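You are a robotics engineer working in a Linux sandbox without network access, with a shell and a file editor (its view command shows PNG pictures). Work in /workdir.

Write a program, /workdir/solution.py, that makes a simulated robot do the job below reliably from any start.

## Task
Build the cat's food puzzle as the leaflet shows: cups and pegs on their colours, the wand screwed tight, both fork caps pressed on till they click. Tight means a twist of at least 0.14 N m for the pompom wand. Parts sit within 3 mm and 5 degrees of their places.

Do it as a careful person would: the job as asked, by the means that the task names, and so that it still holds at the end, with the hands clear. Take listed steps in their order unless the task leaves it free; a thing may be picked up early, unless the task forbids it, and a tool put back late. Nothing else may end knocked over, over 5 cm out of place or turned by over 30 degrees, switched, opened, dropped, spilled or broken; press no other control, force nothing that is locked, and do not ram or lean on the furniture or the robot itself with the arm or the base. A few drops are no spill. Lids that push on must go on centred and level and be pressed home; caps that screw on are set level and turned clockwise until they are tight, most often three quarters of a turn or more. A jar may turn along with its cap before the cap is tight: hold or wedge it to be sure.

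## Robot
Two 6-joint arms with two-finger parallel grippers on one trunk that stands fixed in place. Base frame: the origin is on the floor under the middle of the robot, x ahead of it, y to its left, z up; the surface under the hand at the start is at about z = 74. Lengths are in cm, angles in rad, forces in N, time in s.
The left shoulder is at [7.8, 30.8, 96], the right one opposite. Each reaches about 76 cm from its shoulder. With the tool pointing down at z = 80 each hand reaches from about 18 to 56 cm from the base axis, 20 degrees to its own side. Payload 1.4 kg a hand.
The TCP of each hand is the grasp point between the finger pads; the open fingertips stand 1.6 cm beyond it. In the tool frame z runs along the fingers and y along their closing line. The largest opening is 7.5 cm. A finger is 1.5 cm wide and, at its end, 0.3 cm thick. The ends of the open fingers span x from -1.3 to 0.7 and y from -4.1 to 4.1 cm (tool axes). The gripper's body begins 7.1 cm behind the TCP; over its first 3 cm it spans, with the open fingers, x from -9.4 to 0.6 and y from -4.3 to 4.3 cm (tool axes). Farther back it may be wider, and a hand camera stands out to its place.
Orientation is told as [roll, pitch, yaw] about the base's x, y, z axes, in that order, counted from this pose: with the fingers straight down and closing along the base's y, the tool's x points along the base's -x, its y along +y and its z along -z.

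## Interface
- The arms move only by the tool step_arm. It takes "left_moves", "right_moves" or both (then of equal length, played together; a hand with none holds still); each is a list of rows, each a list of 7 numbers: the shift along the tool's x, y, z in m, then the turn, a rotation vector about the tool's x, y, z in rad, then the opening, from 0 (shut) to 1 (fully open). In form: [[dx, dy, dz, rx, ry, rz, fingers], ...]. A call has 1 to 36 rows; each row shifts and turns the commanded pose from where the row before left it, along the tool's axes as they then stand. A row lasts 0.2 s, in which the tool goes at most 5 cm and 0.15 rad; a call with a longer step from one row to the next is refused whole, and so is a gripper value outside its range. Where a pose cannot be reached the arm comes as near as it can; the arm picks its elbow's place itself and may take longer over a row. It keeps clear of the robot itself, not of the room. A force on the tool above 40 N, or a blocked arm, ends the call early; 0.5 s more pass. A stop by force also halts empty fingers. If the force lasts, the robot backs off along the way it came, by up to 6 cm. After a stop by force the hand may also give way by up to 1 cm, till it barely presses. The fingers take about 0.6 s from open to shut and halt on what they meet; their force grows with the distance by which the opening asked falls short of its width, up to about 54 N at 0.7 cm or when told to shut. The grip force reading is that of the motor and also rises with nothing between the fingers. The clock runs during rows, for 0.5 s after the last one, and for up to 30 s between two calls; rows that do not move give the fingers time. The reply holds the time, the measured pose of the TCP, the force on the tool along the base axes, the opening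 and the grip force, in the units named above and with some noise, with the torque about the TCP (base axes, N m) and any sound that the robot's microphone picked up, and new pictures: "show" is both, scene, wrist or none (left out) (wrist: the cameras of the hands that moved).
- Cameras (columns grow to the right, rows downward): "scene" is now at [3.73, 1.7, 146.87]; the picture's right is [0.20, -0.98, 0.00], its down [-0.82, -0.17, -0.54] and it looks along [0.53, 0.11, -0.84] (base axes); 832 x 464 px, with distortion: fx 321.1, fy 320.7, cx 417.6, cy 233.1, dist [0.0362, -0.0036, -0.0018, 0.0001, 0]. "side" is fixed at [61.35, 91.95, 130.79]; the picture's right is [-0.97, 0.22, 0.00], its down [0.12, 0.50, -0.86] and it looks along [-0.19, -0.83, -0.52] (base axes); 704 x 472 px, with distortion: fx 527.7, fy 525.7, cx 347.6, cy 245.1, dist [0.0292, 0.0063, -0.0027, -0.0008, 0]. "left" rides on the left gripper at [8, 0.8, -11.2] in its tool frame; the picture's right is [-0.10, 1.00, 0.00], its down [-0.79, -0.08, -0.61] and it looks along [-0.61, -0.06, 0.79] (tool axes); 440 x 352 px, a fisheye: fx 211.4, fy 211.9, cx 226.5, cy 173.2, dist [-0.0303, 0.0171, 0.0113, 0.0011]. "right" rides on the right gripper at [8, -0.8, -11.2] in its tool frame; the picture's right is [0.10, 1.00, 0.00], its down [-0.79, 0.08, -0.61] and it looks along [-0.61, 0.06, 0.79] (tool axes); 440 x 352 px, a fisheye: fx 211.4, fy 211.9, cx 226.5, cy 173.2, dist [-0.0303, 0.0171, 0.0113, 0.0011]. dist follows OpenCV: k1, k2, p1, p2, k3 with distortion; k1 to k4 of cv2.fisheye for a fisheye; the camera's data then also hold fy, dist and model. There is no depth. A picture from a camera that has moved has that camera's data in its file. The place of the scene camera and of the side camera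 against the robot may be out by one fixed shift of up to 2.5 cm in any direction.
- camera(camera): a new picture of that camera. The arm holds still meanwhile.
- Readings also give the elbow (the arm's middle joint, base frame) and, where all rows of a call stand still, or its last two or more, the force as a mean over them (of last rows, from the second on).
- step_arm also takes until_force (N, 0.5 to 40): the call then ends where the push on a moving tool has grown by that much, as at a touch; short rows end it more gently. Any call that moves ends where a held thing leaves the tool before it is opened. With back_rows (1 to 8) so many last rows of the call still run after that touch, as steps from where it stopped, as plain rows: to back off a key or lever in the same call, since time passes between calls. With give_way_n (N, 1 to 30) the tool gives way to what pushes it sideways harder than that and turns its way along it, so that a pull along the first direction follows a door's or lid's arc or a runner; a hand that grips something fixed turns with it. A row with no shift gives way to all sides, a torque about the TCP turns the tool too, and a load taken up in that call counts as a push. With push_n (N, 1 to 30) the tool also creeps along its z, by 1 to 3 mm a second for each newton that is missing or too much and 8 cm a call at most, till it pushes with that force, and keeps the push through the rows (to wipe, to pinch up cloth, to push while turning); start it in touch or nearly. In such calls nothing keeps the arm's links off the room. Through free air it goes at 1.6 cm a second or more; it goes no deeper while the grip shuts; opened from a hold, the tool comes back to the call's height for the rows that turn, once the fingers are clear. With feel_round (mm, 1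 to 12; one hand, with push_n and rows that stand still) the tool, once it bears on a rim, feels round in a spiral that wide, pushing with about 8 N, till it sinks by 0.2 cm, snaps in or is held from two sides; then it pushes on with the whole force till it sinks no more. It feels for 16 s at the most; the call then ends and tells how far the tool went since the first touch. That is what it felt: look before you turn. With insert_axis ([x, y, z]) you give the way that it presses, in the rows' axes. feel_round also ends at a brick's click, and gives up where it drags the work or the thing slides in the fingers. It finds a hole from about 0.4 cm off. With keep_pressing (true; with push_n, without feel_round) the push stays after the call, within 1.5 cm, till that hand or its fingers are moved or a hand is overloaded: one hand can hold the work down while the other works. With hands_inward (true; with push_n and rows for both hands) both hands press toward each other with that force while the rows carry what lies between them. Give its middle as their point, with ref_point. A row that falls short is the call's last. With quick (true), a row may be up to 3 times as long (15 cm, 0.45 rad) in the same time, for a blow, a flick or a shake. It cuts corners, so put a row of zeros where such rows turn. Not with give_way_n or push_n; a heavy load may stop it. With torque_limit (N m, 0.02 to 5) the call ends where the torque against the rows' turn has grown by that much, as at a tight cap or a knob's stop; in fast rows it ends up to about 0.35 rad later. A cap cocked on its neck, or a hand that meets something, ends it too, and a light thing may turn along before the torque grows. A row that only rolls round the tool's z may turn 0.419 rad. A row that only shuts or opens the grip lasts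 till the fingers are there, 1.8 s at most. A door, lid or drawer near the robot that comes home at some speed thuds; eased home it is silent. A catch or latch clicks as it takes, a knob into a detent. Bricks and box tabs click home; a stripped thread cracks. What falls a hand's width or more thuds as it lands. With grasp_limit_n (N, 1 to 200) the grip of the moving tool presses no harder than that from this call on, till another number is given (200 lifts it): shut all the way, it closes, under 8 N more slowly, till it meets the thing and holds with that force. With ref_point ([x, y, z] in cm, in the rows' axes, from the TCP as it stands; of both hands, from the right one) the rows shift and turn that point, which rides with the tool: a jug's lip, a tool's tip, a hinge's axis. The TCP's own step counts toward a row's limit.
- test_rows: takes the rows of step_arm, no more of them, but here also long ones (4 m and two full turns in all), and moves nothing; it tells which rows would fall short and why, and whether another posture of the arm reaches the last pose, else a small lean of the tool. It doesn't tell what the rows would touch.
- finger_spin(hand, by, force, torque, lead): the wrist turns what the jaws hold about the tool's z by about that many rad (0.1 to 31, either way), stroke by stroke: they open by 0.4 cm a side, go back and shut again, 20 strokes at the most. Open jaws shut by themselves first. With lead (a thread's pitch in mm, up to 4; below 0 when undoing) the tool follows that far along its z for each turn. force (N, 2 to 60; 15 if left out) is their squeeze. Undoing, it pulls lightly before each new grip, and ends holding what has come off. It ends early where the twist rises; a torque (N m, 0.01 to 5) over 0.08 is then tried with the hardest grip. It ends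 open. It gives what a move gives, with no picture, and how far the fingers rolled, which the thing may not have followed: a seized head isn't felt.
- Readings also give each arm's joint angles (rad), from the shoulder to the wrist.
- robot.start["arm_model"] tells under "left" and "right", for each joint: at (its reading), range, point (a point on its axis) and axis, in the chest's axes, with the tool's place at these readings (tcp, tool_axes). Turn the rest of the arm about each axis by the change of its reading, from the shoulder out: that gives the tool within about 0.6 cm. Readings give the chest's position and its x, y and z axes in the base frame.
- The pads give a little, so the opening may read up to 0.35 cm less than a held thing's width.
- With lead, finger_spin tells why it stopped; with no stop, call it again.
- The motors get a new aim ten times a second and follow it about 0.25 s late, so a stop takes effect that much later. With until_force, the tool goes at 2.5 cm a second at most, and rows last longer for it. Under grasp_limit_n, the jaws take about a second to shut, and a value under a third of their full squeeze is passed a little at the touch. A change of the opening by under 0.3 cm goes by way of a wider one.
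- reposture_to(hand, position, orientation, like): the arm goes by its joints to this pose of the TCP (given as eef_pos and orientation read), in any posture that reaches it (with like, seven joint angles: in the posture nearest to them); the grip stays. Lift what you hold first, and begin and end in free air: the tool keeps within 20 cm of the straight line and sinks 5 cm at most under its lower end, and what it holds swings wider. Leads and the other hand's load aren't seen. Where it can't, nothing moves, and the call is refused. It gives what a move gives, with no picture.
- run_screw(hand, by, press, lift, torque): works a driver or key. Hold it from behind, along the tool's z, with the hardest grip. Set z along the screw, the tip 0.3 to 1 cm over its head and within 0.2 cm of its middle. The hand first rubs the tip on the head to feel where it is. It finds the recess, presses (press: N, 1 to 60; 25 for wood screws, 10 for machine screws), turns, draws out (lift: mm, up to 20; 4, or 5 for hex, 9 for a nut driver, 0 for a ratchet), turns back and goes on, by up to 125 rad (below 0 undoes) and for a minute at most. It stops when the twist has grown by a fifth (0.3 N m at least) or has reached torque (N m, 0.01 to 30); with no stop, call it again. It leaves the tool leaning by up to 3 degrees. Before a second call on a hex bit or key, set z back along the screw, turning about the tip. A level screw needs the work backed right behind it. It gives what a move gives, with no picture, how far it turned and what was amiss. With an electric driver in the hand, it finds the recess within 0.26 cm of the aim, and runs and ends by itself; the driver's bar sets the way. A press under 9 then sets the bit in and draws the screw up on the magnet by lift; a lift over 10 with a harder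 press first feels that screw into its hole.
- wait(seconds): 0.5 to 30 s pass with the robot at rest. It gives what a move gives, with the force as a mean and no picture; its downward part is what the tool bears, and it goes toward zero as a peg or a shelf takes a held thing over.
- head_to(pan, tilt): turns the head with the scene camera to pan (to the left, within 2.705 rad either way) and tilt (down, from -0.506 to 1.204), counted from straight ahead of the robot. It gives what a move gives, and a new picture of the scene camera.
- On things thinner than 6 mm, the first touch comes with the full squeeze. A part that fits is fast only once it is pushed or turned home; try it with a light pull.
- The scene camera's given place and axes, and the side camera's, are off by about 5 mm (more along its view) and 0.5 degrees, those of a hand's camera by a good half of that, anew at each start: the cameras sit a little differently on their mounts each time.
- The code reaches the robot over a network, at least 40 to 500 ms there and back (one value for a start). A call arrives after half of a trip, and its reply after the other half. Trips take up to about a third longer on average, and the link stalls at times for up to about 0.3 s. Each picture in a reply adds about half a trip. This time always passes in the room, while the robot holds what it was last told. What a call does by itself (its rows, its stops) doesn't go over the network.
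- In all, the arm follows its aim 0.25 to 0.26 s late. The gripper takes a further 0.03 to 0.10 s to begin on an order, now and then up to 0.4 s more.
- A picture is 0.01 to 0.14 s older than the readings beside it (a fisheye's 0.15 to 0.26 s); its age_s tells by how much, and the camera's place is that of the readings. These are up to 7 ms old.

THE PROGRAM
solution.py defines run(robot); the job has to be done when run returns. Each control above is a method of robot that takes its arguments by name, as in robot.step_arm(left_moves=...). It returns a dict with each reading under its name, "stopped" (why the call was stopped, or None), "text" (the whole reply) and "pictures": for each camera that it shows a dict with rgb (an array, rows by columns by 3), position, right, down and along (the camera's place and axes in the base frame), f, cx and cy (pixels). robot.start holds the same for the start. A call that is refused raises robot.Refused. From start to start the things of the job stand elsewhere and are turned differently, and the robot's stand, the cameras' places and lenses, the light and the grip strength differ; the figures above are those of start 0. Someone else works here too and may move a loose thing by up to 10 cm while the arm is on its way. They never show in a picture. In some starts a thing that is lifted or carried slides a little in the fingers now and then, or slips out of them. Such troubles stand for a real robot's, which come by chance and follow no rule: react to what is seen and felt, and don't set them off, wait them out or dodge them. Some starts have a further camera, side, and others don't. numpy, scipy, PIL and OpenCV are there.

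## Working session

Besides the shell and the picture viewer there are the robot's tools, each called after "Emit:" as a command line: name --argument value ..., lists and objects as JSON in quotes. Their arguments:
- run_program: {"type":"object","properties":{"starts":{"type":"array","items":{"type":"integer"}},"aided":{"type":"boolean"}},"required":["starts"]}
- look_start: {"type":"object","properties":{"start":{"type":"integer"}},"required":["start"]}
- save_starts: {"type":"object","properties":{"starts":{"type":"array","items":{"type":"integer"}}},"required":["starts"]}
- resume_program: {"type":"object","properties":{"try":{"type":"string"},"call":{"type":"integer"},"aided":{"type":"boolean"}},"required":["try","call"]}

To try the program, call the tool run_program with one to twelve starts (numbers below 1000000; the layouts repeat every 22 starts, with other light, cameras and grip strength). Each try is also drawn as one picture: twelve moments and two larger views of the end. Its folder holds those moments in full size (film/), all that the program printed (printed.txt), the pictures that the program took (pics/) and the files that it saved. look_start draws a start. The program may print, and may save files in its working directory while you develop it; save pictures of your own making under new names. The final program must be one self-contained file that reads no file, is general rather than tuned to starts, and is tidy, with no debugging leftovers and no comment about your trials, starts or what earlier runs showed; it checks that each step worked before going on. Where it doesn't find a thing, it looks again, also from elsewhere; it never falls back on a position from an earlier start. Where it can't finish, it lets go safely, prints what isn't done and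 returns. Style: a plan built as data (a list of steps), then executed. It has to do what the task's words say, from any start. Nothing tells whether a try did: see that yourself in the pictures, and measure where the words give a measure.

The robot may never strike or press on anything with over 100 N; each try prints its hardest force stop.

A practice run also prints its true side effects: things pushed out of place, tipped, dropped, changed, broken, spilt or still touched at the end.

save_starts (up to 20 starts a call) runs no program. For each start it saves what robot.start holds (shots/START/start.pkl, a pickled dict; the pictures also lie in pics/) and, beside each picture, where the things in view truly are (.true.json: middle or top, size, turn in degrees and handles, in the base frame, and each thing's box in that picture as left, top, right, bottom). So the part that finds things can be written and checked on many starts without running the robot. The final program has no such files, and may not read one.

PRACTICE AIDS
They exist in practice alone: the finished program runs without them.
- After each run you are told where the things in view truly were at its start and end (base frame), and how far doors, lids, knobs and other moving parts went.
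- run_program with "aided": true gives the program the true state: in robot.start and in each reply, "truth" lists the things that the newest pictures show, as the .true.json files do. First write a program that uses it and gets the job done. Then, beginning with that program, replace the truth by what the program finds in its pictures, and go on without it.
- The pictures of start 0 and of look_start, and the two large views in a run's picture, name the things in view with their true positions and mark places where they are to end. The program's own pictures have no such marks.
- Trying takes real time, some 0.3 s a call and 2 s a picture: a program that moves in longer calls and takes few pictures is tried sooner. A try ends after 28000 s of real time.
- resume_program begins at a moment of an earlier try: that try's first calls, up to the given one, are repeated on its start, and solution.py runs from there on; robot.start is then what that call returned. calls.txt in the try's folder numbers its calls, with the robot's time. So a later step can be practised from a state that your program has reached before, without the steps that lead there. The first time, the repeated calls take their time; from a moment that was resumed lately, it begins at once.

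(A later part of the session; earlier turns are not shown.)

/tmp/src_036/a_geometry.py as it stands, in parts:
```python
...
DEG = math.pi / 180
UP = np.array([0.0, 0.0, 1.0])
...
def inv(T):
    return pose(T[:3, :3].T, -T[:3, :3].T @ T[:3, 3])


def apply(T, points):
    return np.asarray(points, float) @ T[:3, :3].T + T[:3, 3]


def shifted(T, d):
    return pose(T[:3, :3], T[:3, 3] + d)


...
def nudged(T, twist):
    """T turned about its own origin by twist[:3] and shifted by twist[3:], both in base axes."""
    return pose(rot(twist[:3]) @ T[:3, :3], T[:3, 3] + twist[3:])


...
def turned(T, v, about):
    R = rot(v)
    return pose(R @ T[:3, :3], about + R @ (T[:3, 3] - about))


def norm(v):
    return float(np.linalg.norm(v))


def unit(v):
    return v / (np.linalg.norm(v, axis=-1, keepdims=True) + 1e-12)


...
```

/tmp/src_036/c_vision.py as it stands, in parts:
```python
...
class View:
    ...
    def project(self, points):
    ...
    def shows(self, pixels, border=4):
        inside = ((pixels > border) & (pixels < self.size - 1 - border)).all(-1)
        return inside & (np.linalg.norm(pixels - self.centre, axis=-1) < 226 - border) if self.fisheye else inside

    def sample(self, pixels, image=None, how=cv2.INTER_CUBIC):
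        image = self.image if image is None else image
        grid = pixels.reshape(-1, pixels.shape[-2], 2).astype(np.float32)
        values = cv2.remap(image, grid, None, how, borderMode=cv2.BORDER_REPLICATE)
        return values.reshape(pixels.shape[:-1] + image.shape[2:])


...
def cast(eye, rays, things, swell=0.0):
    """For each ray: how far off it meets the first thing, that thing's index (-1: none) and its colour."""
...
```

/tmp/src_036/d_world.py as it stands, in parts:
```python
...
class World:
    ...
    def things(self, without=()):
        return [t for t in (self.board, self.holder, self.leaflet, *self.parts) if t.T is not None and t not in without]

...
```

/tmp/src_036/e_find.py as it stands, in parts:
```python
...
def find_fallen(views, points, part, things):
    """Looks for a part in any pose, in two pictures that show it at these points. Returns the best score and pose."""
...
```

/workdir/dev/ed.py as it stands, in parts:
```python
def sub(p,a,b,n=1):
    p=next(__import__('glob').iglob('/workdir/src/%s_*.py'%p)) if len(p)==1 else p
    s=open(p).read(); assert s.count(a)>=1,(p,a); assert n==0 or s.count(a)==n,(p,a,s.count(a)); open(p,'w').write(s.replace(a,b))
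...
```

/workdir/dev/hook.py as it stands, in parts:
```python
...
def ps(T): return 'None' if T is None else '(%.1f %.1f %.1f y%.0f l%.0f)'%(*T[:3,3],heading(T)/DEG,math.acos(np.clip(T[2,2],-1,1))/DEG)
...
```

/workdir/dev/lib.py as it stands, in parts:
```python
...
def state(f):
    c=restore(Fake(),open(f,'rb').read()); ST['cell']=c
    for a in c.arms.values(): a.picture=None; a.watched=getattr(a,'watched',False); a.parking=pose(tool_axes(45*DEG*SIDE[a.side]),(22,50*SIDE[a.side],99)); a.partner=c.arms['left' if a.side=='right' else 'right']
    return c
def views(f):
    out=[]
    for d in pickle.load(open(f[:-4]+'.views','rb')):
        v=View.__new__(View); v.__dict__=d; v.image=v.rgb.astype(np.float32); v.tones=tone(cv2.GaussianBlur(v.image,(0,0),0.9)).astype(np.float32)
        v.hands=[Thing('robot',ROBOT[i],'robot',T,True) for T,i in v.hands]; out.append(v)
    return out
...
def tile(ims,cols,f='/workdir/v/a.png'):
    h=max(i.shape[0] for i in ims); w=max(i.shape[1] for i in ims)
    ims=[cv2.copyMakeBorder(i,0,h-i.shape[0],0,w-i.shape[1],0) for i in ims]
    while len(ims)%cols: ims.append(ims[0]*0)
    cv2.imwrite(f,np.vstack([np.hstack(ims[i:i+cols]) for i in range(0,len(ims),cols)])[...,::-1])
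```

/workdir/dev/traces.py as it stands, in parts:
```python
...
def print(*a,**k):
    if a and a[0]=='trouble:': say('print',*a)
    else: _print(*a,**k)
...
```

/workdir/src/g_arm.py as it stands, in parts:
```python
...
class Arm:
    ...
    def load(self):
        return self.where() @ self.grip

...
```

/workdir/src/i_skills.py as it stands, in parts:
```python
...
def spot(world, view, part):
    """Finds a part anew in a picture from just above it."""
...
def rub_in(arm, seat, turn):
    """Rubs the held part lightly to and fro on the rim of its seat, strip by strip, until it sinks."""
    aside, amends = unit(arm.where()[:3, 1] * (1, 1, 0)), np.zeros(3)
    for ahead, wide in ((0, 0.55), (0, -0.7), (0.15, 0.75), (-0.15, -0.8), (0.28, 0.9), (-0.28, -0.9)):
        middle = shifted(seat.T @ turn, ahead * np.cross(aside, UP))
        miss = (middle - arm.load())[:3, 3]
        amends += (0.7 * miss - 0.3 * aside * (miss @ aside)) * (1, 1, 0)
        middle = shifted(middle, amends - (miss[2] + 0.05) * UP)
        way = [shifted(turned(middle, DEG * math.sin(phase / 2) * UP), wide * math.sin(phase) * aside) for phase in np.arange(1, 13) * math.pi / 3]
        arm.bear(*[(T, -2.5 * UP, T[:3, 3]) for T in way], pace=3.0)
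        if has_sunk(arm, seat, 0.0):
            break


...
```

```bash
cd /workdir && cat src/c_vision.py; cat > /tmp/c1.py <<'EOF'
exec(open('/workdir/dev/lib.py').read())
f='/workdir/runs/031_start51/lk/0422.pkl'
c=state(f); vs=views(f); pts,i=pickle.load(open(f[:-4]+'.ff','rb')); p=c.world.parts[i]; print(p.kind)
s,T=find_fallen(vs,pts,p,c.world.things()); print(s,ps(T),T)
ims=[]
for v in vs:
    x,y=v.project(apply(T,p.shape.middle)).astype(int); im=v.rgb[max(0,y-35):y+35,max(0,x-35):x+35]
    im=cv2.resize(im,None,fx=7,fy=7,interpolation=cv2.INTER_CUBIC)[::-1,::-1]
    ims.append(np.uint8(np.clip(im*3.0,0,255))); print(v.eye-T[:3,3])
tile(ims,2)
EOF
python3 /tmp/c1.py
```

```text
# ----------------------------------------------------------------------------- pictures

TONE_AXES = np.array([[0.707, 0.408, 0.26], [-0.707, 0.408, 0.26], [0.0, -0.816, 0.26]])
BLUR = 0.3


class View:
    """One picture with its lens, the camera's pose as told (given) and as it is believed to be (T), and the robot's parts that may show."""

    def __init__(self, picture):
        self.hands = []
        self.rgb = np.asarray(picture["rgb"])
        self.image = self.rgb.astype(np.float32)
        U, _, V = np.linalg.svd(np.array([picture["right"], picture["down"], picture["along"]], float).T)
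        self.given = pose(U @ V, picture["position"])
        self.T = self.given.copy()
        self.f = np.array([picture["f"], picture.get("fy", picture["f"])], float)
        self.centre = np.array([picture["cx"], picture["cy"]], float)
        self.k = np.r_[np.asarray(picture.get("dist", ()), float), np.zeros(5)][:5]
        self.fisheye = picture.get("model") == "fisheye"
        self.size = np.array(self.rgb.shape[1::-1])
        self.tones = tone(cv2.GaussianBlur(self.image, (0, 0), 0.9)).astype(np.float32)

    @property
    def eye(self):
        return self.T[:3, 3]

    def project(self, points):
        Q, k = (np.asarray(points, float) - self.eye) @ self.T[:3, :3], self.k
        if self.fisheye:
            r = np.hypot(Q[..., 0], Q[..., 1]) + 1e-9
            t = np.arctan2(r, Q[..., 2])
            s = t * t
            flat = Q[..., :2] * (t * (1 + s * (k[0] + s * (k[1] + s * (k[2] + s * k[3])))) / r)[..., None]
        else:
            depth = np.maximum(Q[..., 2], 1e-3)
            x, y = np.clip(Q[..., 0] / depth, -2, 2), np.clip(Q[..., 1] / depth, -2, 2)
            s = x * x + y * y
            d = 1 + s * (k[0] + s * (k[1] + s * k[4]))
            flat = np.stack([x * d + 2 * k[2] * x * y + k[3] * (s + 2 * x * x),
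                             y * d + k[2] * (s + 2 * y * y) + 2 * k[3] * x * y], -1)
        return flat * self.f + self.centre

    def rays(self, pixels):
        m, k = (np.asarray(pixels, float) - self.centre) / self.f, self.k
        if self.fisheye:
            d = np.linalg.norm(m, axis=-1, keepdims=True) + 1e-9
            t = d
            for _ in range(6):
                s = t * t
                t = d / (1 + s * (k[0] + s * (k[1] + s * (k[2] + s * k[3]))))
            local = np.concatenate([m / d * np.sin(t), np.cos(t)], -1)
        else:
            m = cv2.undistortPoints(m.reshape(-1, 1, 2), np.eye(3), k).reshape(m.shape)
            local = unit(np.concatenate([m, np.ones(m.shape[:-1] + (1,))], -1))
        return local @ self.T[:3, :3].T

    def on_level(self, pixels, z):
        d = self.rays(pixels)
        return self.eye + d * ((z - self.eye[2]) / np.minimum(d[..., 2], -1e-3))[..., None]

    def shows(self, pixels, border=4):
        inside = ((pixels > border) & (pixels < self.size - 1 - border)).all(-1)
        return inside & (np.linalg.norm(pixels - self.centre, axis=-1) < 226 - border) if self.fisheye else inside

    def sample(self, pixels, image=None, how=cv2.INTER_CUBIC):
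        image = self.image if image is None else image
        grid = pixels.reshape(-1, pixels.shape[-2], 2).astype(np.float32)
        values = cv2.remap(image, grid, None, how, borderMode=cv2.BORDER_REPLICATE)
        return values.reshape(pixels.shape[:-1] + image.shape[2:])


def tone(rgb):
    """Log colour as two hue axes and a brightness axis. Differences of tones don't depend on the light's colour."""
    return np.log(np.clip(rgb, 0, 255) + 10.0) @ TONE_AXES


def cast(eye, rays, things, swell=0.0):
    """For each ray: how far off it meets the first thing, that thing's index (-1: none) and its colour."""
    far = np.where(rays[:, 2] < -1e-3, (TABLE - eye[2]) / np.minimum(rays[:, 2], -1e-3), 1e4)
    hit = np.full(len(rays), -1)
    colour = np.tile(np.array(COLOURS["table"], float), (len(rays), 1))
    for i, thing in enumerate(things):
        pad = swell if thing.vague else 0.0
        start, d = apply(inv(thing.T), eye), rays @ thing.T[:3, :3]
        for solid in thing.shape.solids:
            to = solid.middle - start
            near = np.flatnonzero(d @ to > math.sqrt(max(to @ to - (solid.radius + pad) ** 2, 0)) - 1e-6 - (norm(to) < solid.radius + pad) * 1e3)
            if not len(near):
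                continue
            slope = d[near] @ solid.planes[:, :3].T
            t = -(solid.planes[:, :3] @ start + solid.planes[:, 3] - pad) / np.where(abs(slope) < 1e-9, 1e-9, slope)
            face = np.arange(len(near)), np.where(slope < 0, t, -1e9).argmax(1)
            enter, leave = t[face], np.where(slope >= 0, t, 1e9).min(1)
            first = (enter < leave) & (enter > 0) & (enter < far[near]) & ((slope[face] < -GRAZING) | thing.vague)
            near = near[first]
            far[near], hit[near], colour[near] = enter[first], i, COLOURS[solid.colour or thing.colour]
        if thing.shape.patches:
            on = hit == i
            colour[on] = thing.shape.painted(start + d[on] * far[on, None], colour[on])
    return far, hit, colour


@dataclass
class Outline:
    """Points on a thing's visible edges (in its own frame), the edges' normals in a picture and the tone step across them."""
    view: View
    thing: Thing
    points: np.ndarray
    normals: np.ndarray
    steps: np.ndarray
    pixels: np.ndarray = None
    found: np.ndarray = None
    like: np.ndarray = None

    def misses(self):
        return np.sum((self.view.project(apply(self.thing.T, self.points)) - self.pixels) * self.normals, 1)

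    def agreeing(self, within=0.9):
        return self.found & (abs(self.misses()) < within) if len(self.points) else np.zeros(0, bool)


def outline(view, thing, things):
    """What should show of a thing's silhouette and markings among all the things."""
    local, tangent, outward, marked = thing.shape.edges(apply(inv(thing.T), view.eye))
    R = thing.T[:3, :3]
    points = apply(thing.T, local)
    pixels = view.project(points)
    along = view.project(points + 0.02 * tangent @ R.T) - pixels
    normals = unit(along[:, ::-1] * [1, -1])
    normals *= np.sign(np.sum(normals * (view.project(points + 0.02 * outward @ R.T) - pixels), 1))[:, None]
    keep = view.shows(pixels) & ((points - view.eye) @ view.T[:3, 2] > 1)
    cell = np.c_[np.floor(pixels / 2.5), np.round(np.arctan2(normals[:, 1], normals[:, 0]) / 1.6)]
    keep = np.flatnonzero(keep)[np.unique(cell[keep], axis=0, return_index=True)[1]]
    local, points, pixels, normals, marked = local[keep], points[keep], pixels[keep], normals[keep], marked[keep]
    if not len(local):
        return Outline(view, thing, local, normals, marked, pixels, np.zeros(0, bool))
    things = [thing] + [t for t in (*things, *view.hands) if t is not thing]
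    rays = view.rays(pixels + np.array([0, -1.2, 2.0])[:, None, None] * normals)
    far, hit, colour = (a.reshape((3, -1) + a.shape[1:]) for a in cast(view.eye, rays.reshape(-1, 3), things, 0.25))
    vague = np.array([t.vague for t in things] + [False])[hit]
    depth = np.linalg.norm(points - view.eye, axis=1)
    plain = ~marked.any(1)
    steps = np.where(plain[:, None], tone(colour[1]) - tone(colour[2]), marked)
    keep = (far[0] > depth - 0.25) & (hit[1] == 0) & ~vague[2] & (np.linalg.norm(steps, axis=1) > 0.09)
    keep &= np.where(plain, (hit[2] <= 0) | (far[2] > depth - 0.8), hit[2] == 0)
    return Outline(view, thing, local[keep], normals[keep], steps[keep], pixels[keep], np.zeros(keep.sum(), bool))


def likeness(seen, wanted):
    """How well tone steps in the picture match the wanted ones, from 0 to about 1."""
    size = np.linalg.norm(wanted, axis=-1)
    along = np.sum(seen * wanted, -1) / size
    return np.clip(along / np.minimum(0.7 * size, 0.35), 0, 1.3) * np.clip(along / (np.linalg.norm(seen, axis=-1) + 0.02), 0, 1) ** 2


def match(line, reach):
    """Moves each of an outline's pixels across its edge, by up to reach, to where the picture shows that edge."""
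    if not len(line.points):
        return line
    s = np.arange(-reach - 2.5, reach + 2.51, 0.5)
    across = line.pixels[:, None] + s[:, None] * line.normals[:, None]
    side = (line.normals[:, ::-1] * [1, -1])[:, None]
    profile = np.clip(sum(line.view.sample(across + k * side) for k in (-0.8, 0, 0.8)) / 3, 0, 255)
    tones = tone(profile)
    step = tones[:, :-6] - tones[:, 6:]
    like = likeness(step, line.steps[:, None])
    strength = np.linalg.norm(step, axis=-1)
    score = like * (0.7 + 0.3 * strength / (strength.max(1, keepdims=True) + 1e-6)) * np.exp(-0.5 * (s[3:-3] / (0.9 * reach)) ** 2)
    rows, j = np.arange(len(score)), score.argmax(1)
    slope = -gaussian_filter1d(np.einsum("nsc,nc->ns", profile, profile[rows, j] - profile[rows, j + 6]), 1.3, axis=1, order=1)
    near = np.clip(j[:, None] + 3 + np.arange(-3, 4), 1, len(s) - 2)
    k = near[rows, slope[rows[:, None], near].argmax(1)]
    a, b, c = slope[rows, k - 1], slope[rows, k], slope[rows, k + 1]
    offset = s[k] + 0.5 * np.clip(0.5 * (a - c) / (a - 2 * b + c - 1e-12), -1, 1)
    line.pixels = line.pixels + offset[:, None] * line.normals
    line.like = np.minimum(like[rows, j], 1)
    line.found = (line.like > 0.28) & (b >= a) & (b >= c)
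    return line


def seek(lines, about, spread, tries=1500, rounds=4):
    """Searches for the twist of a thing about a point that lays its outlines best on their pictures.

    The columns of spread are the twists it may take, each as long as is likely. Returns their weights and the score."""
    best, score, dice = np.zeros(spread.shape[1]), 0.0, np.random.default_rng(0)
    samples = [(line, dice.permutation(len(line.points))[:150 // len(lines)]) for line in lines if len(line.points) >= 6]
    for k in range(rounds if samples else 0):
        weights = np.vstack([best, best + dice.normal(size=(tries, len(best))) * 1.2 * 0.4**k])
        twists, gap, likes = weights @ spread.T, max(1.3, 2.6 - 0.5 * k), []
        turns = Rotation.from_rotvec(twists[:, :3]).as_matrix().transpose(0, 2, 1)
        for line, some in samples:
            view = line.view
            pixels = view.project(about + (apply(line.thing.T, line.points[some]) - about) @ turns + twists[:, None, 3:])
            inside, outside = (view.sample(pixels + s * gap * line.normals[some], view.tones, cv2.INTER_LINEAR) for s in (-1, 1))
            likes.append(likeness(inside - outside, line.steps[some]) * view.shows(pixels))
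        scores = np.hstack(likes).mean(1) - 0.003 * np.sum(weights**2, 1)
        best, score = weights[scores.argmax()], scores.max()
    return best, score


def levers(line, about):
    """How each miss of an outline grows with a twist of its thing about a point."""
    points = apply(line.thing.T, line.points)
    here = line.view.project(points)
    pull = np.stack([np.sum((line.view.project(points + 0.01 * e) - here) * line.normals, 1) for e in np.eye(3)], 1) / 0.01
    return np.c_[np.cross(points - about, pull), pull]


def trust(line, reach):
    """Weights of an outline's points in a fit: those far off count little, and many count as fewer."""
    scale = max(0.45, reach / 5)
    return line.found / (1 + (line.misses() / scale) ** 2) ** 1.5 / (scale**2 * max(1.5, math.sqrt(line.found.sum()) / 5))


def fit(views, thing, things, freedom, reaches=(6, 4, 2.5, 2)):
    """Fits a thing's pose to pictures. The columns of freedom are the twists it may take, each as long as is likely.

    Blur makes a thing look a little stouter or slimmer than it is, so that is fitted along."""
    start, x = thing.T, np.zeros(freedom.shape[1] + 1)
    for reach in reaches:
        lines = [match(outline(view, thing, things), reach) for view in views]
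        for _ in range(4):
            H, g = np.eye(len(x)), x.copy()
            for line in lines:
                if len(line.points):
                    J, w = np.c_[levers(line, thing.T[:3, 3]) @ freedom, np.full(len(line.points), BLUR)], trust(line, reach)
                    H += J.T @ (J * w[:, None])
                    g += J.T @ (w * (line.misses() + BLUR * x[-1]))
            x = x - np.linalg.solve(H, g)
            thing.T = nudged(start, freedom @ x[:-1])


def support(views, thing, things):
    """How many points of a thing's outline the pictures bear out, and how many should show."""
    lines = [match(outline(view, thing, things), 2) for view in views]
    good = sum(np.sum(line.found * np.sqrt(line.like) * np.exp(-0.5 * line.misses() ** 2)) for line in lines if len(line.points))
    return good, sum(len(line.points) for line in lines)


def shown_well(views, thing, things):
    """How well the pictures bear out a thing at its pose, from 0 to about 1."""
    good, shown = support(views, thing, things)
    return good / (shown + 3) if shown >= 8 else 0.0


cap
0.8813180414081552 (25.1 -5.6 75.5 y-151 l180) [[-0.88 -0.48 -0.   25.1 ]
 [-0.48  0.88 -0.   -5.62]
 [ 0.   -0.   -1.   75.5 ]
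 [ 0.    0.    0.    1.  ]]
[-1.92 -4.06 15.55]
[14.89 -4.52  6.68]
```

View /workdir/v/a.png

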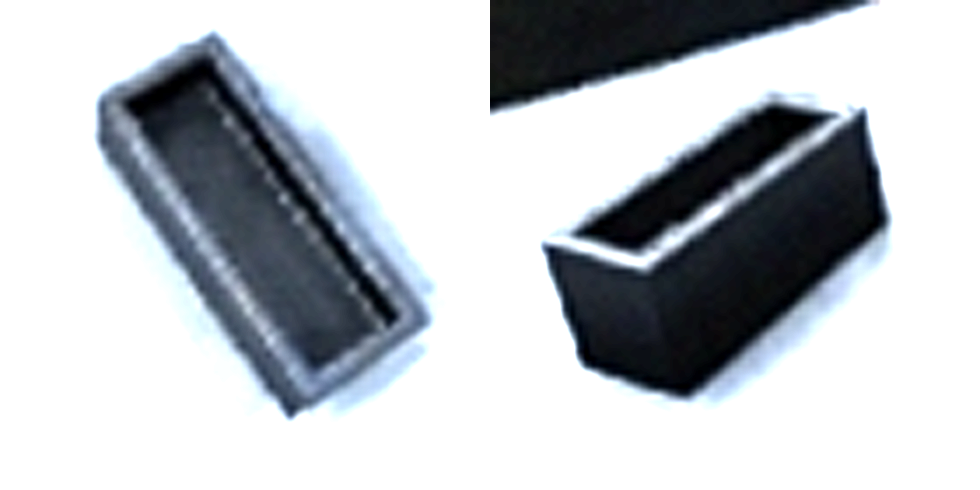

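```bash
cd /workdir && W=150 ./lf 031_start51 360 520 'look |dn |bear|reach_in|still_there' | grep -v -E "test_rows|ask_to|hover" | cut -c1-170 | head -70
```

```text
 361 = look_at_load 42/93 37/49 moved [0.9 -1.6 0.3]d [0.1 0.2 -0.2]mm
 361 = off_seat [2.5 0.3 0.3]d [-3.2 -3.7 -1.3]mm
 361 let_go 
 366 carry_out ======== caps
 366 = next_carry black cap at (41.9 17.8 74.0 y4 l0) left g7 t44 w4.2 -> board(-2.6 5.0 7.8 y0 l0) 
 366 pick cap
 370 = spot 0.94 moved [0.0 0.0 0.3]d [-5.9 4.8 -0.1]mm
 376 mv lag [0.3 -0.1 1.73] F [-0.6 0.3 -0.2] Tq [0.02 -0.01 0.0] w 4.07 55.1 
 377 picked lag [-1.01 0.28 2.5 ] F [0.2 -0.2 -1.0] Tq [-0.01 0.0 0.01] w 4.07 55.4 
 377 clip_on tilt 44 view 0.99 -0.06 room 5.5 gap 0.2
 377 hook_in pull [-1. 1.]
 382 = look_at_load 44/46 19/19 moved [-0.0 -0.0 0.2]d [-2.5 5.8 2.6]mm
 385 = look_at_load 43/46 13/17 moved [-0.5 -0.1 0.0]d [-0.0 -0.2 -0.0]mm
 396 ~ step_arm heard: snap
 397 let_go 
 401 = next_carry black cap at (63.8 31.2 74.0 y77 l0) left g19 t50 w1.6 -> table(27.0 -9.0 74.0 y30 l0) 
 401 pick cap
 402 = spot 0.89 moved [0.0 0.0 0.6]d [-1.6 0.3 -0.8]mm
 408 mv lag [0.09 -0.45 2.35] F [0.1 0.7 -0.6] Tq [0.05 0.01 -0.01] w 1.48 55.2 
 409 picked lag [-0.43 0.07 2.18] F [0.5 0.1 -1.0] Tq [0.02 0.0 -0.02] w 1.48 54.8 
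 409 set_down tilt 50 view -0.06 -1.00 room 10.5 gap 0.3
 413 ~ step_arm heard: thud
 414 ~ step_arm stopped in row 1 (left hand): the held thing left the tool; the commanded pose is now the measured one
 414 recover !!!! Trouble: the cap slipped out of the fingers
 414 print trouble: the cap slipped out of the fingers
 418 search cap
 418 examine [25.1 -5.5 75.2]
 422 = find_fallen cpu 9
 422 = examine 0.88 (25.8 -5.2 74.8 y27 l90)
 422 = search (25.8 -5.2 74.8 y27 l90)
 422 = find_missing 
 422 = next_carry black cap at (25.8 -5.2 74.8 y27 l90) right g15 t90 w1.6 HANDED -> board(-13.6 5.0 7.8 y0 l0) 
 422 pick cap
 424 = spot 0.68 moved [-0.0 0.0 -0.8]d [1.7 1.3 -0.9]mm
 428 mv lag [-1.19 -0.62 -0.4 ] F [-0.7 -0.5 0.4] Tq [-0.02 0.0 0.0] w 1.54 55.6 
 429 picked lag [-0.69 -2.66 1.96] F [0.2 -0.6 -1.7] Tq [0.02 -0.01 -0.02] w 1.54 54.7 
 429 hand_over right
 429 = best_meeting 1.9 (36.6 -6.7 87.6 y-57 l16)g6 t37 w4.2
 434 = look_at_load 8/45 9/20 moved [-0.7 0.4 3.2]d [0.0 0.4 -3.1]mm
 441 mv lag [1.55 0.01 -0.21] F [0.3 1.2 0.2] Tq [-0.05 0.03 -0.16] w 4.18 54.7 
 444 handed lag [1.55 0.01 -0.21] F [0.3 1.2 0.2] Tq [-0.05 0.03 -0.16] w 4.18 54.7 
 444 clip_on tilt 37 view 0.96 -0.06 room 9.9 gap 0.3
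 444 hook_in pull [1. -1.]
 447 = look_at_load 41/47 21/23 moved [-0.3 -0.7 -0.3]d [0.5 -0.6 -0.8]mm
 450 = look_at_load 29/46 19/21 moved [-1.5 -1.2 -1.0]d [0.5 -1.6 -0.3]mm
 469 hook_in pull [1. -1.]
 472 = look_at_load 41/47 22/22 moved [1.0 0.6 -0.2]d [-0.5 1.3 0.3]mm
 476 = look_at_load 25/42 17/23 moved [-1.8 -0.8 0.2]d [0.7 -1.7 -0.3]mm
 493 hook_in pull [1. 1.]
 496 = look_at_load 44/47 23/24 moved [1.5 1.1 0.0]d [-0.4 0.5 0.1]mm
 500 = look_at_load 18/36 18/21 moved [-0.6 0.2 -0.5]d [-0.0 -0.1 0.1]mm
 517 hook_in pull [1. -1.]
 520 = look_at_load 41/46 25/26 moved [0.8 0.2 0.1]d [-0.5 1.3 0.1]mm
```

```bash
cd /workdir && cat > /tmp/c2.py <<'EOF'
exec(open('/workdir/dev/lib.py').read())
def prof(view,T,shape):
    face=turned(np.eye(4),np.zeros(3))
    b=np.linspace(-0.64,0.64,17); pts=np.array([[(x,y,0) for y in np.linspace(-1.3,1.3,9)] for x in b])
    eye=apply(inv(T),view.eye); fac=-eye[2]/norm(eye)
    P=apply(T,pts.reshape(-1,3)); px=view.project(P)
    far=cast(view.eye,unit(P-view.eye),view.hands,0.25)[1]
    if fac<0.3 or not view.shows(px).all() or (far>=0).mean()>0.2: return None
    v=np.log(np.median(view.sample(px.reshape(17,9,2),how=cv2.INTER_LINEAR).mean(-1),1)+8)
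    keep=(abs(b)<0.45)|((b*np.sign(eye[0])>0)&(abs(eye[0])>0.25*norm(eye)))
    return fac,norm(eye),np.ptp(v[keep]),v,keep
def show(tag,v,T,shape):
    for k in range(4):
        Tk=T@turned(np.eye(4),np.array([0,k*90*DEG,0]),shape.middle)
        r=prof(v,Tk,shape)
        if r: print(tag,'up%.0f'%(-Tk[2,2]),'fac %.2f d %.0f ptp %.2f'%r[:3],' '.join(('%.1f' if kk else '(%.1f)')%x for x,kk in zip(r[3],r[4])))
f='/workdir/runs/031_start51/lk/0422.pkl'
c=state(f); vs=views(f); pts,i=pickle.load(open(f[:-4]+'.ff','rb')); p=c.world.parts[i]
s,T=find_fallen(vs,pts,p,c.world.things())
for v in vs: show('POCKET',v,T,p.shape)
for o in sorted(glob.glob('/workdir/runs/031_start*/o/*spot_cap.jpg')):
    d,n=o.split('/o/'); f=d+'/lk/'+n[:4]+'.pkl'; c=state(f); v=views(f)[0]
    p=min((q for q in c.world.parts if q.kind=='cap' and q.T is not None),key=lambda q:norm(q.middle-v.eye))
    try: spot(c.world,v,p)
    except Trouble: pass
    if p.T is not None: show(d[-2:]+':'+n[:4],v,p.T,p.shape)
EOF
python3 /tmp/c2.py | cut -c1-150
```

```text
Traceback (most recent call last):
  File "/tmp/c2.py", line 20, in <module>
    for v in vs: show('POCKET',v,T,p.shape)
                 ~~~~^^^^^^^^^^^^^^^^^^^^^^
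  File "/tmp/c2.py", line 15, in show
    r=prof(v,Tk,shape)
  File "/tmp/c2.py", line 3, in prof
    face=turned(np.eye(4),np.zeros(3))
TypeError: turned() missing 1 required positional argument: 'about'
```

```bash
cd /workdir && sed -n 60,173p src/a_geometry.py | grep -E "^def |^[A-Z_]+ =" ; sed -i '/face=turned(np.eye(4),np.zeros(3))/d' /tmp/c2.py; python3 - <<'EOF'
import sys; sys.path.insert(0,'/workdir/dev')
from ed import *
sub('i','''        way = [shifted(turned(middle, DEG * math.sin(phase / 2) * UP), wide * math.sin(phase) * aside) for phase in np.arange(1, 13) * math.pi / 3]
''','''        way = [nudged(middle, np.r_[DEG * math.sin(phase / 2) * UP, wide * math.sin(phase) * aside]) for phase in np.arange(1, 13) * math.pi / 3]
''')
EOF
python3 /tmp/c2.py | cut -c1-150
```

```text
def apply(T, points):
def shifted(T, d):
def raised(T, h):
def nudged(T, twist):
def between(A, B):
def turned(T, v, about):
def norm(v):
def unit(v):
def wrap(a):
def heading(T):
def angle(u, v):
def aligning(u, v):
def tool_axes(yaw, tilt=0.0):
SIDE = {"left": 1.0, "right": -1.0}
OTHER = {"left": "right", "right": "left"}
JOINT_RANGE = np.array([[-2.58, 3.01], [-1.53, 2.05], [0.035, 3.05], [-1.535, 1.535], [0.035, 3.1], [-2.059, 2.059]])
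FLANGE = np.array([[0, 0, 1], [0, 1, 0], [-1, 0, 0.0]])
def arm_base(side):
def forward(side, q):
def joints(side, T):
def room(side, T, offsets):
POCKET up1 fac 0.96 d 16 ptp 0.41 (2.7) (3.0) (3.6) 3.5 3.3 3.4 3.5 3.5 3.5 3.5 3.5 3.4 3.5 3.7 (4.1) (4.2) (3.9)
POCKET up1 fac 0.39 d 17 ptp 2.02 4.4 4.3 4.0 3.5 2.9 2.5 2.4 2.5 2.5 2.5 2.5 2.5 2.4 2.4 (2.8) (3.4) (3.9)
POCKET up-0 fac 0.61 d 17 ptp 0.50 (2.5) (2.4) (2.5) 2.5 2.5 2.5 2.6 2.6 2.6 2.7 2.7 2.8 2.9 2.9 3.0 3.0 3.0
45:0543 up1 fac 0.47 d 17 ptp 0.14 4.1 4.1 4.2 4.2 4.2 4.2 4.2 4.2 4.2 4.2 4.2 4.2 4.2 4.2 (4.3) (4.3) (4.4)
45:0543 up0 fac 0.85 d 16 ptp 0.77 (3.0) (2.7) (2.7) 2.7 2.8 2.8 2.9 2.9 2.9 3.0 3.0 3.1 3.1 3.1 3.1 3.2 3.5
45:0574 up1 fac 0.47 d 16 ptp 0.09 4.0 4.0 4.0 3.9 3.9 3.9 3.9 3.9 3.9 3.9 3.9 3.9 3.9 3.9 (4.0) (4.1) (4.3)
45:0574 up0 fac 0.85 d 16 ptp 0.76 (3.1) (2.8) (2.8) 2.9 2.9 2.9 3.0 3.0 3.0 3.0 3.0 3.1 3.1 3.1 3.1 3.3 3.7
47:0444 up-0 fac 0.44 d 17 ptp 0.72 3.5 3.3 3.1 3.0 3.0 3.0 3.0 3.0 2.9 2.9 2.9 2.8 2.8 2.8 (2.8) (3.0) (3.3)
47:0444 up1 fac 0.87 d 17 ptp 0.05 (4.2) (4.1) (4.2) 4.2 4.1 4.1 4.1 4.1 4.1 4.1 4.1 4.1 4.1 4.1 4.1 4.1 4.1
48:0357 up1 fac 0.79 d 15 ptp 0.02 (4.1) (4.1) (4.1) 4.1 4.1 4.1 4.1 4.1 4.1 4.1 4.1 4.1 4.1 4.1 (4.1) (4.1) (4.1)
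48:0384 up1 fac 0.73 d 16 ptp 0.08 (4.2) (4.1) (4.2) 4.1 4.1 4.1 4.1 4.1 4.1 4.1 4.1 4.1 4.1 4.1 (4.1) (4.1) (4.2)
48:0401 up-0 fac 0.74 d 16 ptp 0.89 3.6 3.3 3.1 3.1 3.1 3.0 3.0 2.9 2.9 2.9 2.8 2.8 2.7 2.7 (2.7) (2.7) (3.0)
48:0401 up1 fac 0.62 d 16 ptp 0.07 (4.4) (4.2) (4.1) 4.1 4.1 4.1 4.1 4.1 4.1 4.1 4.1 4.1 4.1 4.1 4.1 4.1 4.1
49:0286 up1 fac 1.00 d 18 ptp 0.08 (3.4) (3.4) (3.4) 3.4 3.4 3.4 3.4 3.4 3.5 3.5 3.5 3.5 3.5 3.5 (3.5) (3.4) (3.4)
50:0305 up-0 fac 0.83 d 15 ptp 0.53 3.1 3.0 2.9 2.9 2.9 2.8 2.8 2.8 2.7 2.7 2.6 2.6 2.6 2.6 (2.5) (2.5) (2.5)
50:0305 up1 fac 0.50 d 15 ptp 0.12 (4.2) (4.2) (4.1) 4.1 4.1 4.1 4.1 4.1 4.1 4.1 4.1 4.1 4.1 4.1 4.1 4.1 4.0
50:0371 up-0 fac 0.66 d 16 ptp 0.61 3.2 2.9 2.8 2.8 2.8 2.8 2.8 2.7 2.7 2.6 2.6 2.6 2.6 2.6 (2.5) (2.5) (2.7)
50:0371 up1 fac 0.70 d 16 ptp 0.11 (4.0) (4.0) (4.0) 4.0 4.0 4.0 4.0 4.0 4.0 4.0 4.0 3.9 3.9 3.9 3.9 3.9 3.9
51:0370 up-0 fac 0.83 d 15 ptp 0.69 3.5 3.2 3.2 3.2 3.1 3.1 3.1 3.0 3.0 3.0 2.9 2.9 2.9 2.8 (2.8) (2.7) (2.8)
51:0370 up1 fac 0.49 d 15 ptp 0.09 (4.3) (4.2) (4.2) 4.2 4.2 4.2 4.1 4.1 4.1 4.1 4.1 4.1 4.1 4.1 4.1 4.1 4.2
51:0402 up1 fac 0.48 d 16 ptp 0.01 (4.1) (4.1) (4.1) 4.1 4.1 4.1 4.1 4.1 4.1 4.1 4.1 4.1 4.1 4.1 (4.1) (4.1) (4.1)
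51:0424 up1 fac 0.71 d 16 ptp 0.44 (4.4) (4.4) (4.3) 3.8 4.2 4.2 4.2 4.3 4.3 4.3 4.2 4.3 4.2 4.3 (4.1) (3.6) (3.3)
51:0561 up-0 fac 0.67 d 16 ptp 0.75 3.3 3.0 2.8 2.7 2.7 2.7 2.7 2.7 2.6 2.6 2.6 2.6 2.5 2.5 (2.5) (2.4) (2.6)
51:0561 up1 fac 0.70 d 16 ptp 0.13 (3.4) (3.3) (3.3) 3.3 3.3 3.3 3.4 3.4 3.3 3.3 3.3 3.3 3.3 3.3 3.3 3.4 3.4
51:0670 up-0 fac 0.77 d 16 ptp 0.64 3.3 3.0 2.9 2.9 2.8 2.8 2.8 2.8 2.7 2.7 2.7 2.7 2.7 2.6 (2.6) (2.6) (2.7)
51:0670 up1 fac 0.58 d 16 ptp 0.17 (3.8) (3.6) (3.6) 3.6 3.6 3.6 3.6 3.6 3.6 3.6 3.6 3.6 3.6 3.6 3.6 3.6 3.7
52:0246 up1 fac 0.51 d 16 ptp 0.06 4.3 4.3 4.3 4.3 4.3 4.3 4.3 4.3 4.3 4.3 4.3 4.4 4.3 4.3 (4.3) (4.4) (4.5)
52:0246 up0 fac 0.82 d 16 ptp 0.75 (2.5) (2.6) (2.6) 2.7 2.7 2.7 2.7 2.7 2.7 2.8 2.8 2.8 2.9 2.9 2.9 3.0 3.4
52:0270 up1 fac 0.50 d 15 ptp 0.08 4.1 4.0 4.0 4.0 4.0 4.0 4.0 4.0 4.0 4.0 4.0 4.0 4.0 4.0 (4.0) (4.1) (4.2)
52:0270 up0 fac 0.83 d 15 ptp 0.77 (3.1) (2.9) (3.0) 3.0 3.1 3.1 3.1 3.1 3.2 3.2 3.2 3.3 3.3 3.3 3.4 3.5 3.8
52:0291 up-0 fac 0.65 d 16 ptp 0.58 2.9 2.4 2.4 2.5 2.5 2.5 2.4 2.4 2.4 2.4 2.4 2.4 2.4 2.3 (2.3) (2.3) (2.4)
52:0291 up1 fac 0.72 d 16 ptp 0.16 (4.2) (4.2) (4.2) 4.2 4.2 4.2 4.2 4.2 4.2 4.2 4.2 4.2 4.2 4.1 4.1 4.1 4.0
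53:0273 up1 fac 0.53 d 14 ptp 0.06 (4.1) (4.1) (4.1) 4.1 4.2 4.2 4.2 4.2 4.2 4.2 4.1 4.1 4.1 4.1 (4.1) (4.1) (4.1)
53:0400 up-0 fac 0.84 d 15 ptp 0.66 3.6 3.3 3.3 3.3 3.2 3.2 3.2 3.1 3.1 3.1 3.0 3.0 2.9 2.9 (2.9) (2.8) (2.9)
53:0400 up1 fac 0.48 d 15 ptp 0.05 (4.3) (4.2) (4.2) 4.2 4.2 4.2 4.2 4.2 4.2 4.2 4.2 4.2 4.2 4.2 4.2 4.2 4.2
53:0430 up-0 fac 0.67 d 17 ptp 0.60 3.1 2.7 2.6 2.6 2.6 2.6 2.5 2.6 2.5 2.5 2.5 2.5 2.5 2.5 (2.4) (2.4) (2.7)
53:0430 up1 fac 0.70 d 17 ptp 0.05 (4.1) (3.9) (3.9) 3.9 3.9 3.9 3.9 3.9 3.9 3.9 3.9 3.9 3.9 3.9 3.9 3.9 3.9
56:0390 up0 fac 0.78 d 16 ptp 0.79 3.8 3.4 3.3 3.3 3.2 3.2 3.2 3.1 3.1 3.1 3.1 3.1 3.0 3.0 (3.0) (2.8) (3.0)
56:0390 up1 fac 0.57 d 16 ptp 0.09 (4.2) (4.1) (4.1) 4.1 4.1 4.1 4.1 4.1 4.1 4.1 4.1 4.1 4.1 4.1 4.1 4.1 4.2
56:0470 up1 fac 1.00 d 17 ptp 0.15 (3.9) (4.0) (4.0) 4.0 4.0 4.0 4.0 4.0 4.1 4.1 4.1 4.1 4.1 4.1 (4.1) (4.1) (4.1)
58:0407 up-0 fac 0.53 d 17 ptp 0.66 3.8 3.4 3.2 3.2 3.2 3.2 3.2 3.2 3.2 3.2 3.2 3.1 3.1 3.1 (3.0) (3.0) (3.1)
58:0407 up1 fac 0.81 d 16 ptp 0.16 (4.1) (4.1) (4.1) 4.1 4.1 4.1 4.1 4.1 4.0 4.0 4.0 4.0 4.0 4.0 3.9 3.9 4.1
58:0436 up1 fac 0.46 d 15 ptp 0.03 (4.2) (4.2) (4.3) 4.3 4.2 4.2 4.2 4.2 4.2 4.2 4.2 4.2 4.2 4.3 (4.3) (4.2) (4.2)
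58:0452 up-0 fac 0.77 d 16 ptp 0.61 3.3 3.1 3.0 3.1 3.0 3.0 2.9 2.9 2.8 2.8 2.8 2.8 2.7 2.7 (2.7) (2.6) (2.5)
58:0452 up1 fac 0.59 d 16 ptp 0.04 (4.3) (4.2) (4.2) 4.2 4.2 4.2 4.2 4.2 4.2 4.2 4.2 4.2 4.2 4.2 4.2 4.2 4.2
```

```bash
cd /workdir && python3 - <<'EOF'
s=open('/tmp/c2.py').read()
i=s.index('def prof'); j=s.index("f='/workdir/runs/031_start51")
s=s[:i]+'''
OUT=[]
def prof(view,T,shape):
    eye=apply(inv(T),view.eye); fac=-eye[2]/norm(eye); out=[]
    for w in (0.42,0.5,0.56):
        b=np.linspace(-w,w,13); pts=np.array([[(x,y,0) for y in np.linspace(-1.3,1.3,9)] for x in b])
        P=apply(T,pts.reshape(-1,3)); px=view.project(P)
        far=cast(view.eye,unit(P-view.eye),view.hands,0.25)[1]
        if fac<0.3 or not view.shows(px).all() or (far>=0).mean()>0.2: return None
        v=np.log(np.median(view.sample(px.reshape(13,9,2),how=cv2.INTER_LINEAR).mean(-1),1)+8)
        out.append(np.std(v-np.polyval(np.polyfit(b,v,1),b)))
    return fac,out
def show(tag,v,T,shape):
    for k in range(4):
        Tk=T@turned(np.eye(4),np.array([0,k*90*DEG,0]),shape.middle)
        r=prof(v,Tk,shape)
        if r: OUT.append((r[1][1],tag,'up%.0f'%(-Tk[2,2]),'fac %.2f'%r[0],np.round(r[1],3).tolist()))
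'''+s[j:]+'''
for o in sorted(OUT)[::-1][:14]: print(*o[1:])
print(len(OUT))
'''
open('/tmp/c3.py','w').write(s)
EOF
python3 /tmp/c3.py
```

```text
POCKET up1 fac 0.39 [0.278, 0.411, 0.523]
POCKET up1 fac 0.96 [0.092, 0.169, 0.198]
51:0424 up1 fac 0.71 [0.084, 0.13, 0.203]
47:0444 up-0 fac 0.44 [0.02, 0.036, 0.071]
45:0574 up1 fac 0.47 [0.011, 0.035, 0.053]
POCKET up-0 fac 0.61 [0.03, 0.034, 0.033]
58:0407 up-0 fac 0.53 [0.019, 0.03, 0.053]
58:0452 up-0 fac 0.77 [0.021, 0.027, 0.025]
50:0371 up-0 fac 0.66 [0.022, 0.023, 0.025]
52:0291 up-0 fac 0.65 [0.016, 0.022, 0.021]
51:0561 up-0 fac 0.67 [0.016, 0.019, 0.049]
52:0291 up1 fac 0.72 [0.017, 0.018, 0.018]
45:0543 up0 fac 0.85 [0.014, 0.018, 0.016]
51:0561 up1 fac 0.70 [0.012, 0.016, 0.018]
45
```

```bash
cd /workdir && ls runs/0{26,28,29,30,31}_start*/o/*fallen* 2>/dev/null | sed 's/runs.//; s/_start/:/; s/.o./:/; s/_fallen//; s/.jpg//' | tr '\n' ' '; ls runs/031*/o/*spot_cup* | wc -l; W=150 ./lf 031_start50 735 790 'look |dn |bear|reach_in|still_there' | grep -v -E "test_rows|ask_to|hover" | cut -c1-170 | head -40; cat src/d_world.py | sed -n 1,75p
```

```text
031:45:0409_fork 031:45:0412_fork 031:45:0421_fork 031:45:0454_fork 031:45:0458_fork 031:45:0461_fork 031:45:0470_fork 031:45:0483_fork 031:47:0048_short_peg 031:47:0185_wand 031:47:0231_wand 031:47:0233_wand 031:47:0241_wand 031:47:0248_wand 031:47:0252_wand 031:47:0258_wand 031:47:0264_wand 031:47:0270_cup 031:47:0276_wand 031:47:0278_wand 031:47:0286_wand 031:47:0288_wand 031:48:0022_short_peg 031:50:0771_cup 031:51:0256_drum 031:51:0291_drum 031:51:0300_drum 031:51:0308_drum 031:51:0422_cap 031:53:0022_short_peg 031:54:0344_fork 031:56:0386_cap 031:58:0495_short_peg 031:58:0516_short_peg 4
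 738 = look_at_load 16/27 78/97 moved [-1.4 -0.3 -1.0]d [1.2 -0.6 1.1]mm
 738 = off_seat [-0.1 0.9 -0.7]d [2.6 -7.9 13.8]mm
 740 recover !!!! Trouble: the fence does not go into its place
 740 print trouble: the fence does not go into its place
 741 press_in tilt 46 view -0.04 0.99 room 8.4 gap 0.5
 741 sink_straight 
 746 = look_at_load 20/28 67/85 moved [0.6 -2.3 -0.5]d [-1.1 -0.5 1.2]mm
 750 = look_at_load 16/29 34/46 moved [0.9 -0.3 0.2]d [-0.9 0.8 0.9]mm
 757 = sink_straight True [0.8 -0.0 -0.2]d [0.7 2.7 7.7]mm
 762 = look_at_load 2/5 25/36 moved [0.0 0.2 -0.2]d [-2.1 -0.4 1.9]mm
 762 = off_seat [1.3 -0.8 -0.6]d [-2.6 -0.7 2.3]mm
 762 let_go 
 769 search cup
 769 examine [51.2 38. 75.2]
 771 = find_fallen cpu 4
 771 = examine 0.68 (50.4 37.7 77.0 y175 l180)
 771 = search (50.4 37.7 77.0 y175 l180)
 771 = find_missing 
 771 = next_carry teal fence at (46.7 -18.6 74.4 y-74 l0) right g19 t50 w0.6 -> board(10.2 -4.8 1.2 y0 l0) 
 771 pick fence
 772 = spot 0.68 moved [0.0 0.0 0.0]d [0.3 0.6 -0.0]mm
 777 mv lag [0.68 3.26 -0.44] F [-0.6 0.3 -0.3] Tq [0.0 0.02 0.0] w 0.51 53.6 
 778 picked lag [1.38 2.65 1.2 ] F [0.2 0.0 -1.8] Tq [-0.02 -0.03 0.03] w 0.51 53.9 
 778 press_in tilt 50 view 0.06 -1.00 room 5.3 gap 0.4
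 778 sink_straight 
 783 = look_at_load 14/20 88/98 moved [0.1 0.6 0.3]d [-0.1 1.7 -1.4]mm
 787 = look_at_load 0/0 64/66 moved [-0.2 0.0 -0.1]d [0.4 0.8 -1.8]mm
# ----------------------------------------------------------------------------- what is known


def sagged(q, errors):
    """True joint angles from read ones: each joint has an offset, and four of them give under the arm's weight."""
    forearm = q[1] + q[2] - math.pi / 2
    hand = math.cos(forearm + q[3]) * math.sin(q[4])
    load = [0, math.sin(q[1]) + 0.8 * math.cos(forearm) + 0.3 * hand, math.cos(forearm) + 0.4 * hand, hand,
            math.sin(forearm + q[3]) * math.cos(q[4]), 0]
    return q + errors[:6] + load * np.r_[0, errors[6:10], 0]


def slopes(function, x):
    """The twists of a pose for a unit change of each of its arguments."""
    here = function(x)
    return np.array([between(here, function(x + 1e-4 * e)) for e in np.eye(len(x))]).T / 1e-4


def level_freedom(shift, turn, lift=0.001):
    return np.diag([0, 0, turn, shift, shift, lift])[:, 2:]


@dataclass
class Finding:
    """An estimate, with the camera's pose, and how many points of an outline bear it out, of those that should show."""
    good: int
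    shown: int
    x: np.ndarray
    cov: np.ndarray
    camera: np.ndarray

    @property
    def share(self):
        return self.good / max(self.shown, 1)


class World:
    """The things on the table, and one joint estimate of the errors of arms and cameras and of the places of board and holder."""

    SLOTS = {"left": slice(0, 16), "right": slice(16, 32), "head": slice(32, 38), "board": slice(38, 41), "holder": slice(41, 44)}

    def __init__(self):
        arm = [0.04] * 6 + [0.015] * 4 + [0.004] * 3 + [0.25] * 3
        self.x = np.zeros(44)
        self.cov = np.diag(np.r_[arm, arm, [0.01] * 3, [1.5] * 3, [0.1, 3, 3] * 2] ** 2)
        self.board, self.holder = Thing("board", SHAPES["board"], "wood"), Thing("holder", SHAPES["holder"], "dark")
        self.leaflet = Thing("leaflet", SHAPES["leaflet"], "paper")
        self.parts, self.last_seen = [], {}

    @property
    def bases(self):
        return [t for t in (self.board, self.holder) if t.T is not None]

    def things(self, without=()):
        return [t for t in (self.board, self.holder, self.leaflet, *self.parts) if t.T is not None and t not in without]

    def obstacles(self, without=()):
        """What a hand must keep clear of. A lost part may still be where it was last, until it has been looked for."""
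        return self.things(without) + [ghost for part, ghost in self.last_seen.items() if part.T is None and ghost.vague] + [TRUNK]

    def arrange(self):
        for base in self.bases:
            yaw, x, y = self.x[self.SLOTS[base.kind]]
            base.T = at(x, y, TABLE, yaw)
        for part in self.parts:
            if part.carrier is not None and part.carrier.T is not None:
                part.T = part.carrier.T @ part.local

    def loosen(self, base, shift, turn, T=None):
        """Allows for the board or the holder having moved by about so much, or to about T."""
        slot = self.SLOTS[base.kind]
        self.cov[slot, slot] += np.diag([turn, shift, shift]) ** 2
        if T is not None:
            self.x[slot], base.T = (heading(T), T[0, 3], T[1, 3]), T
            self.arrange()
```

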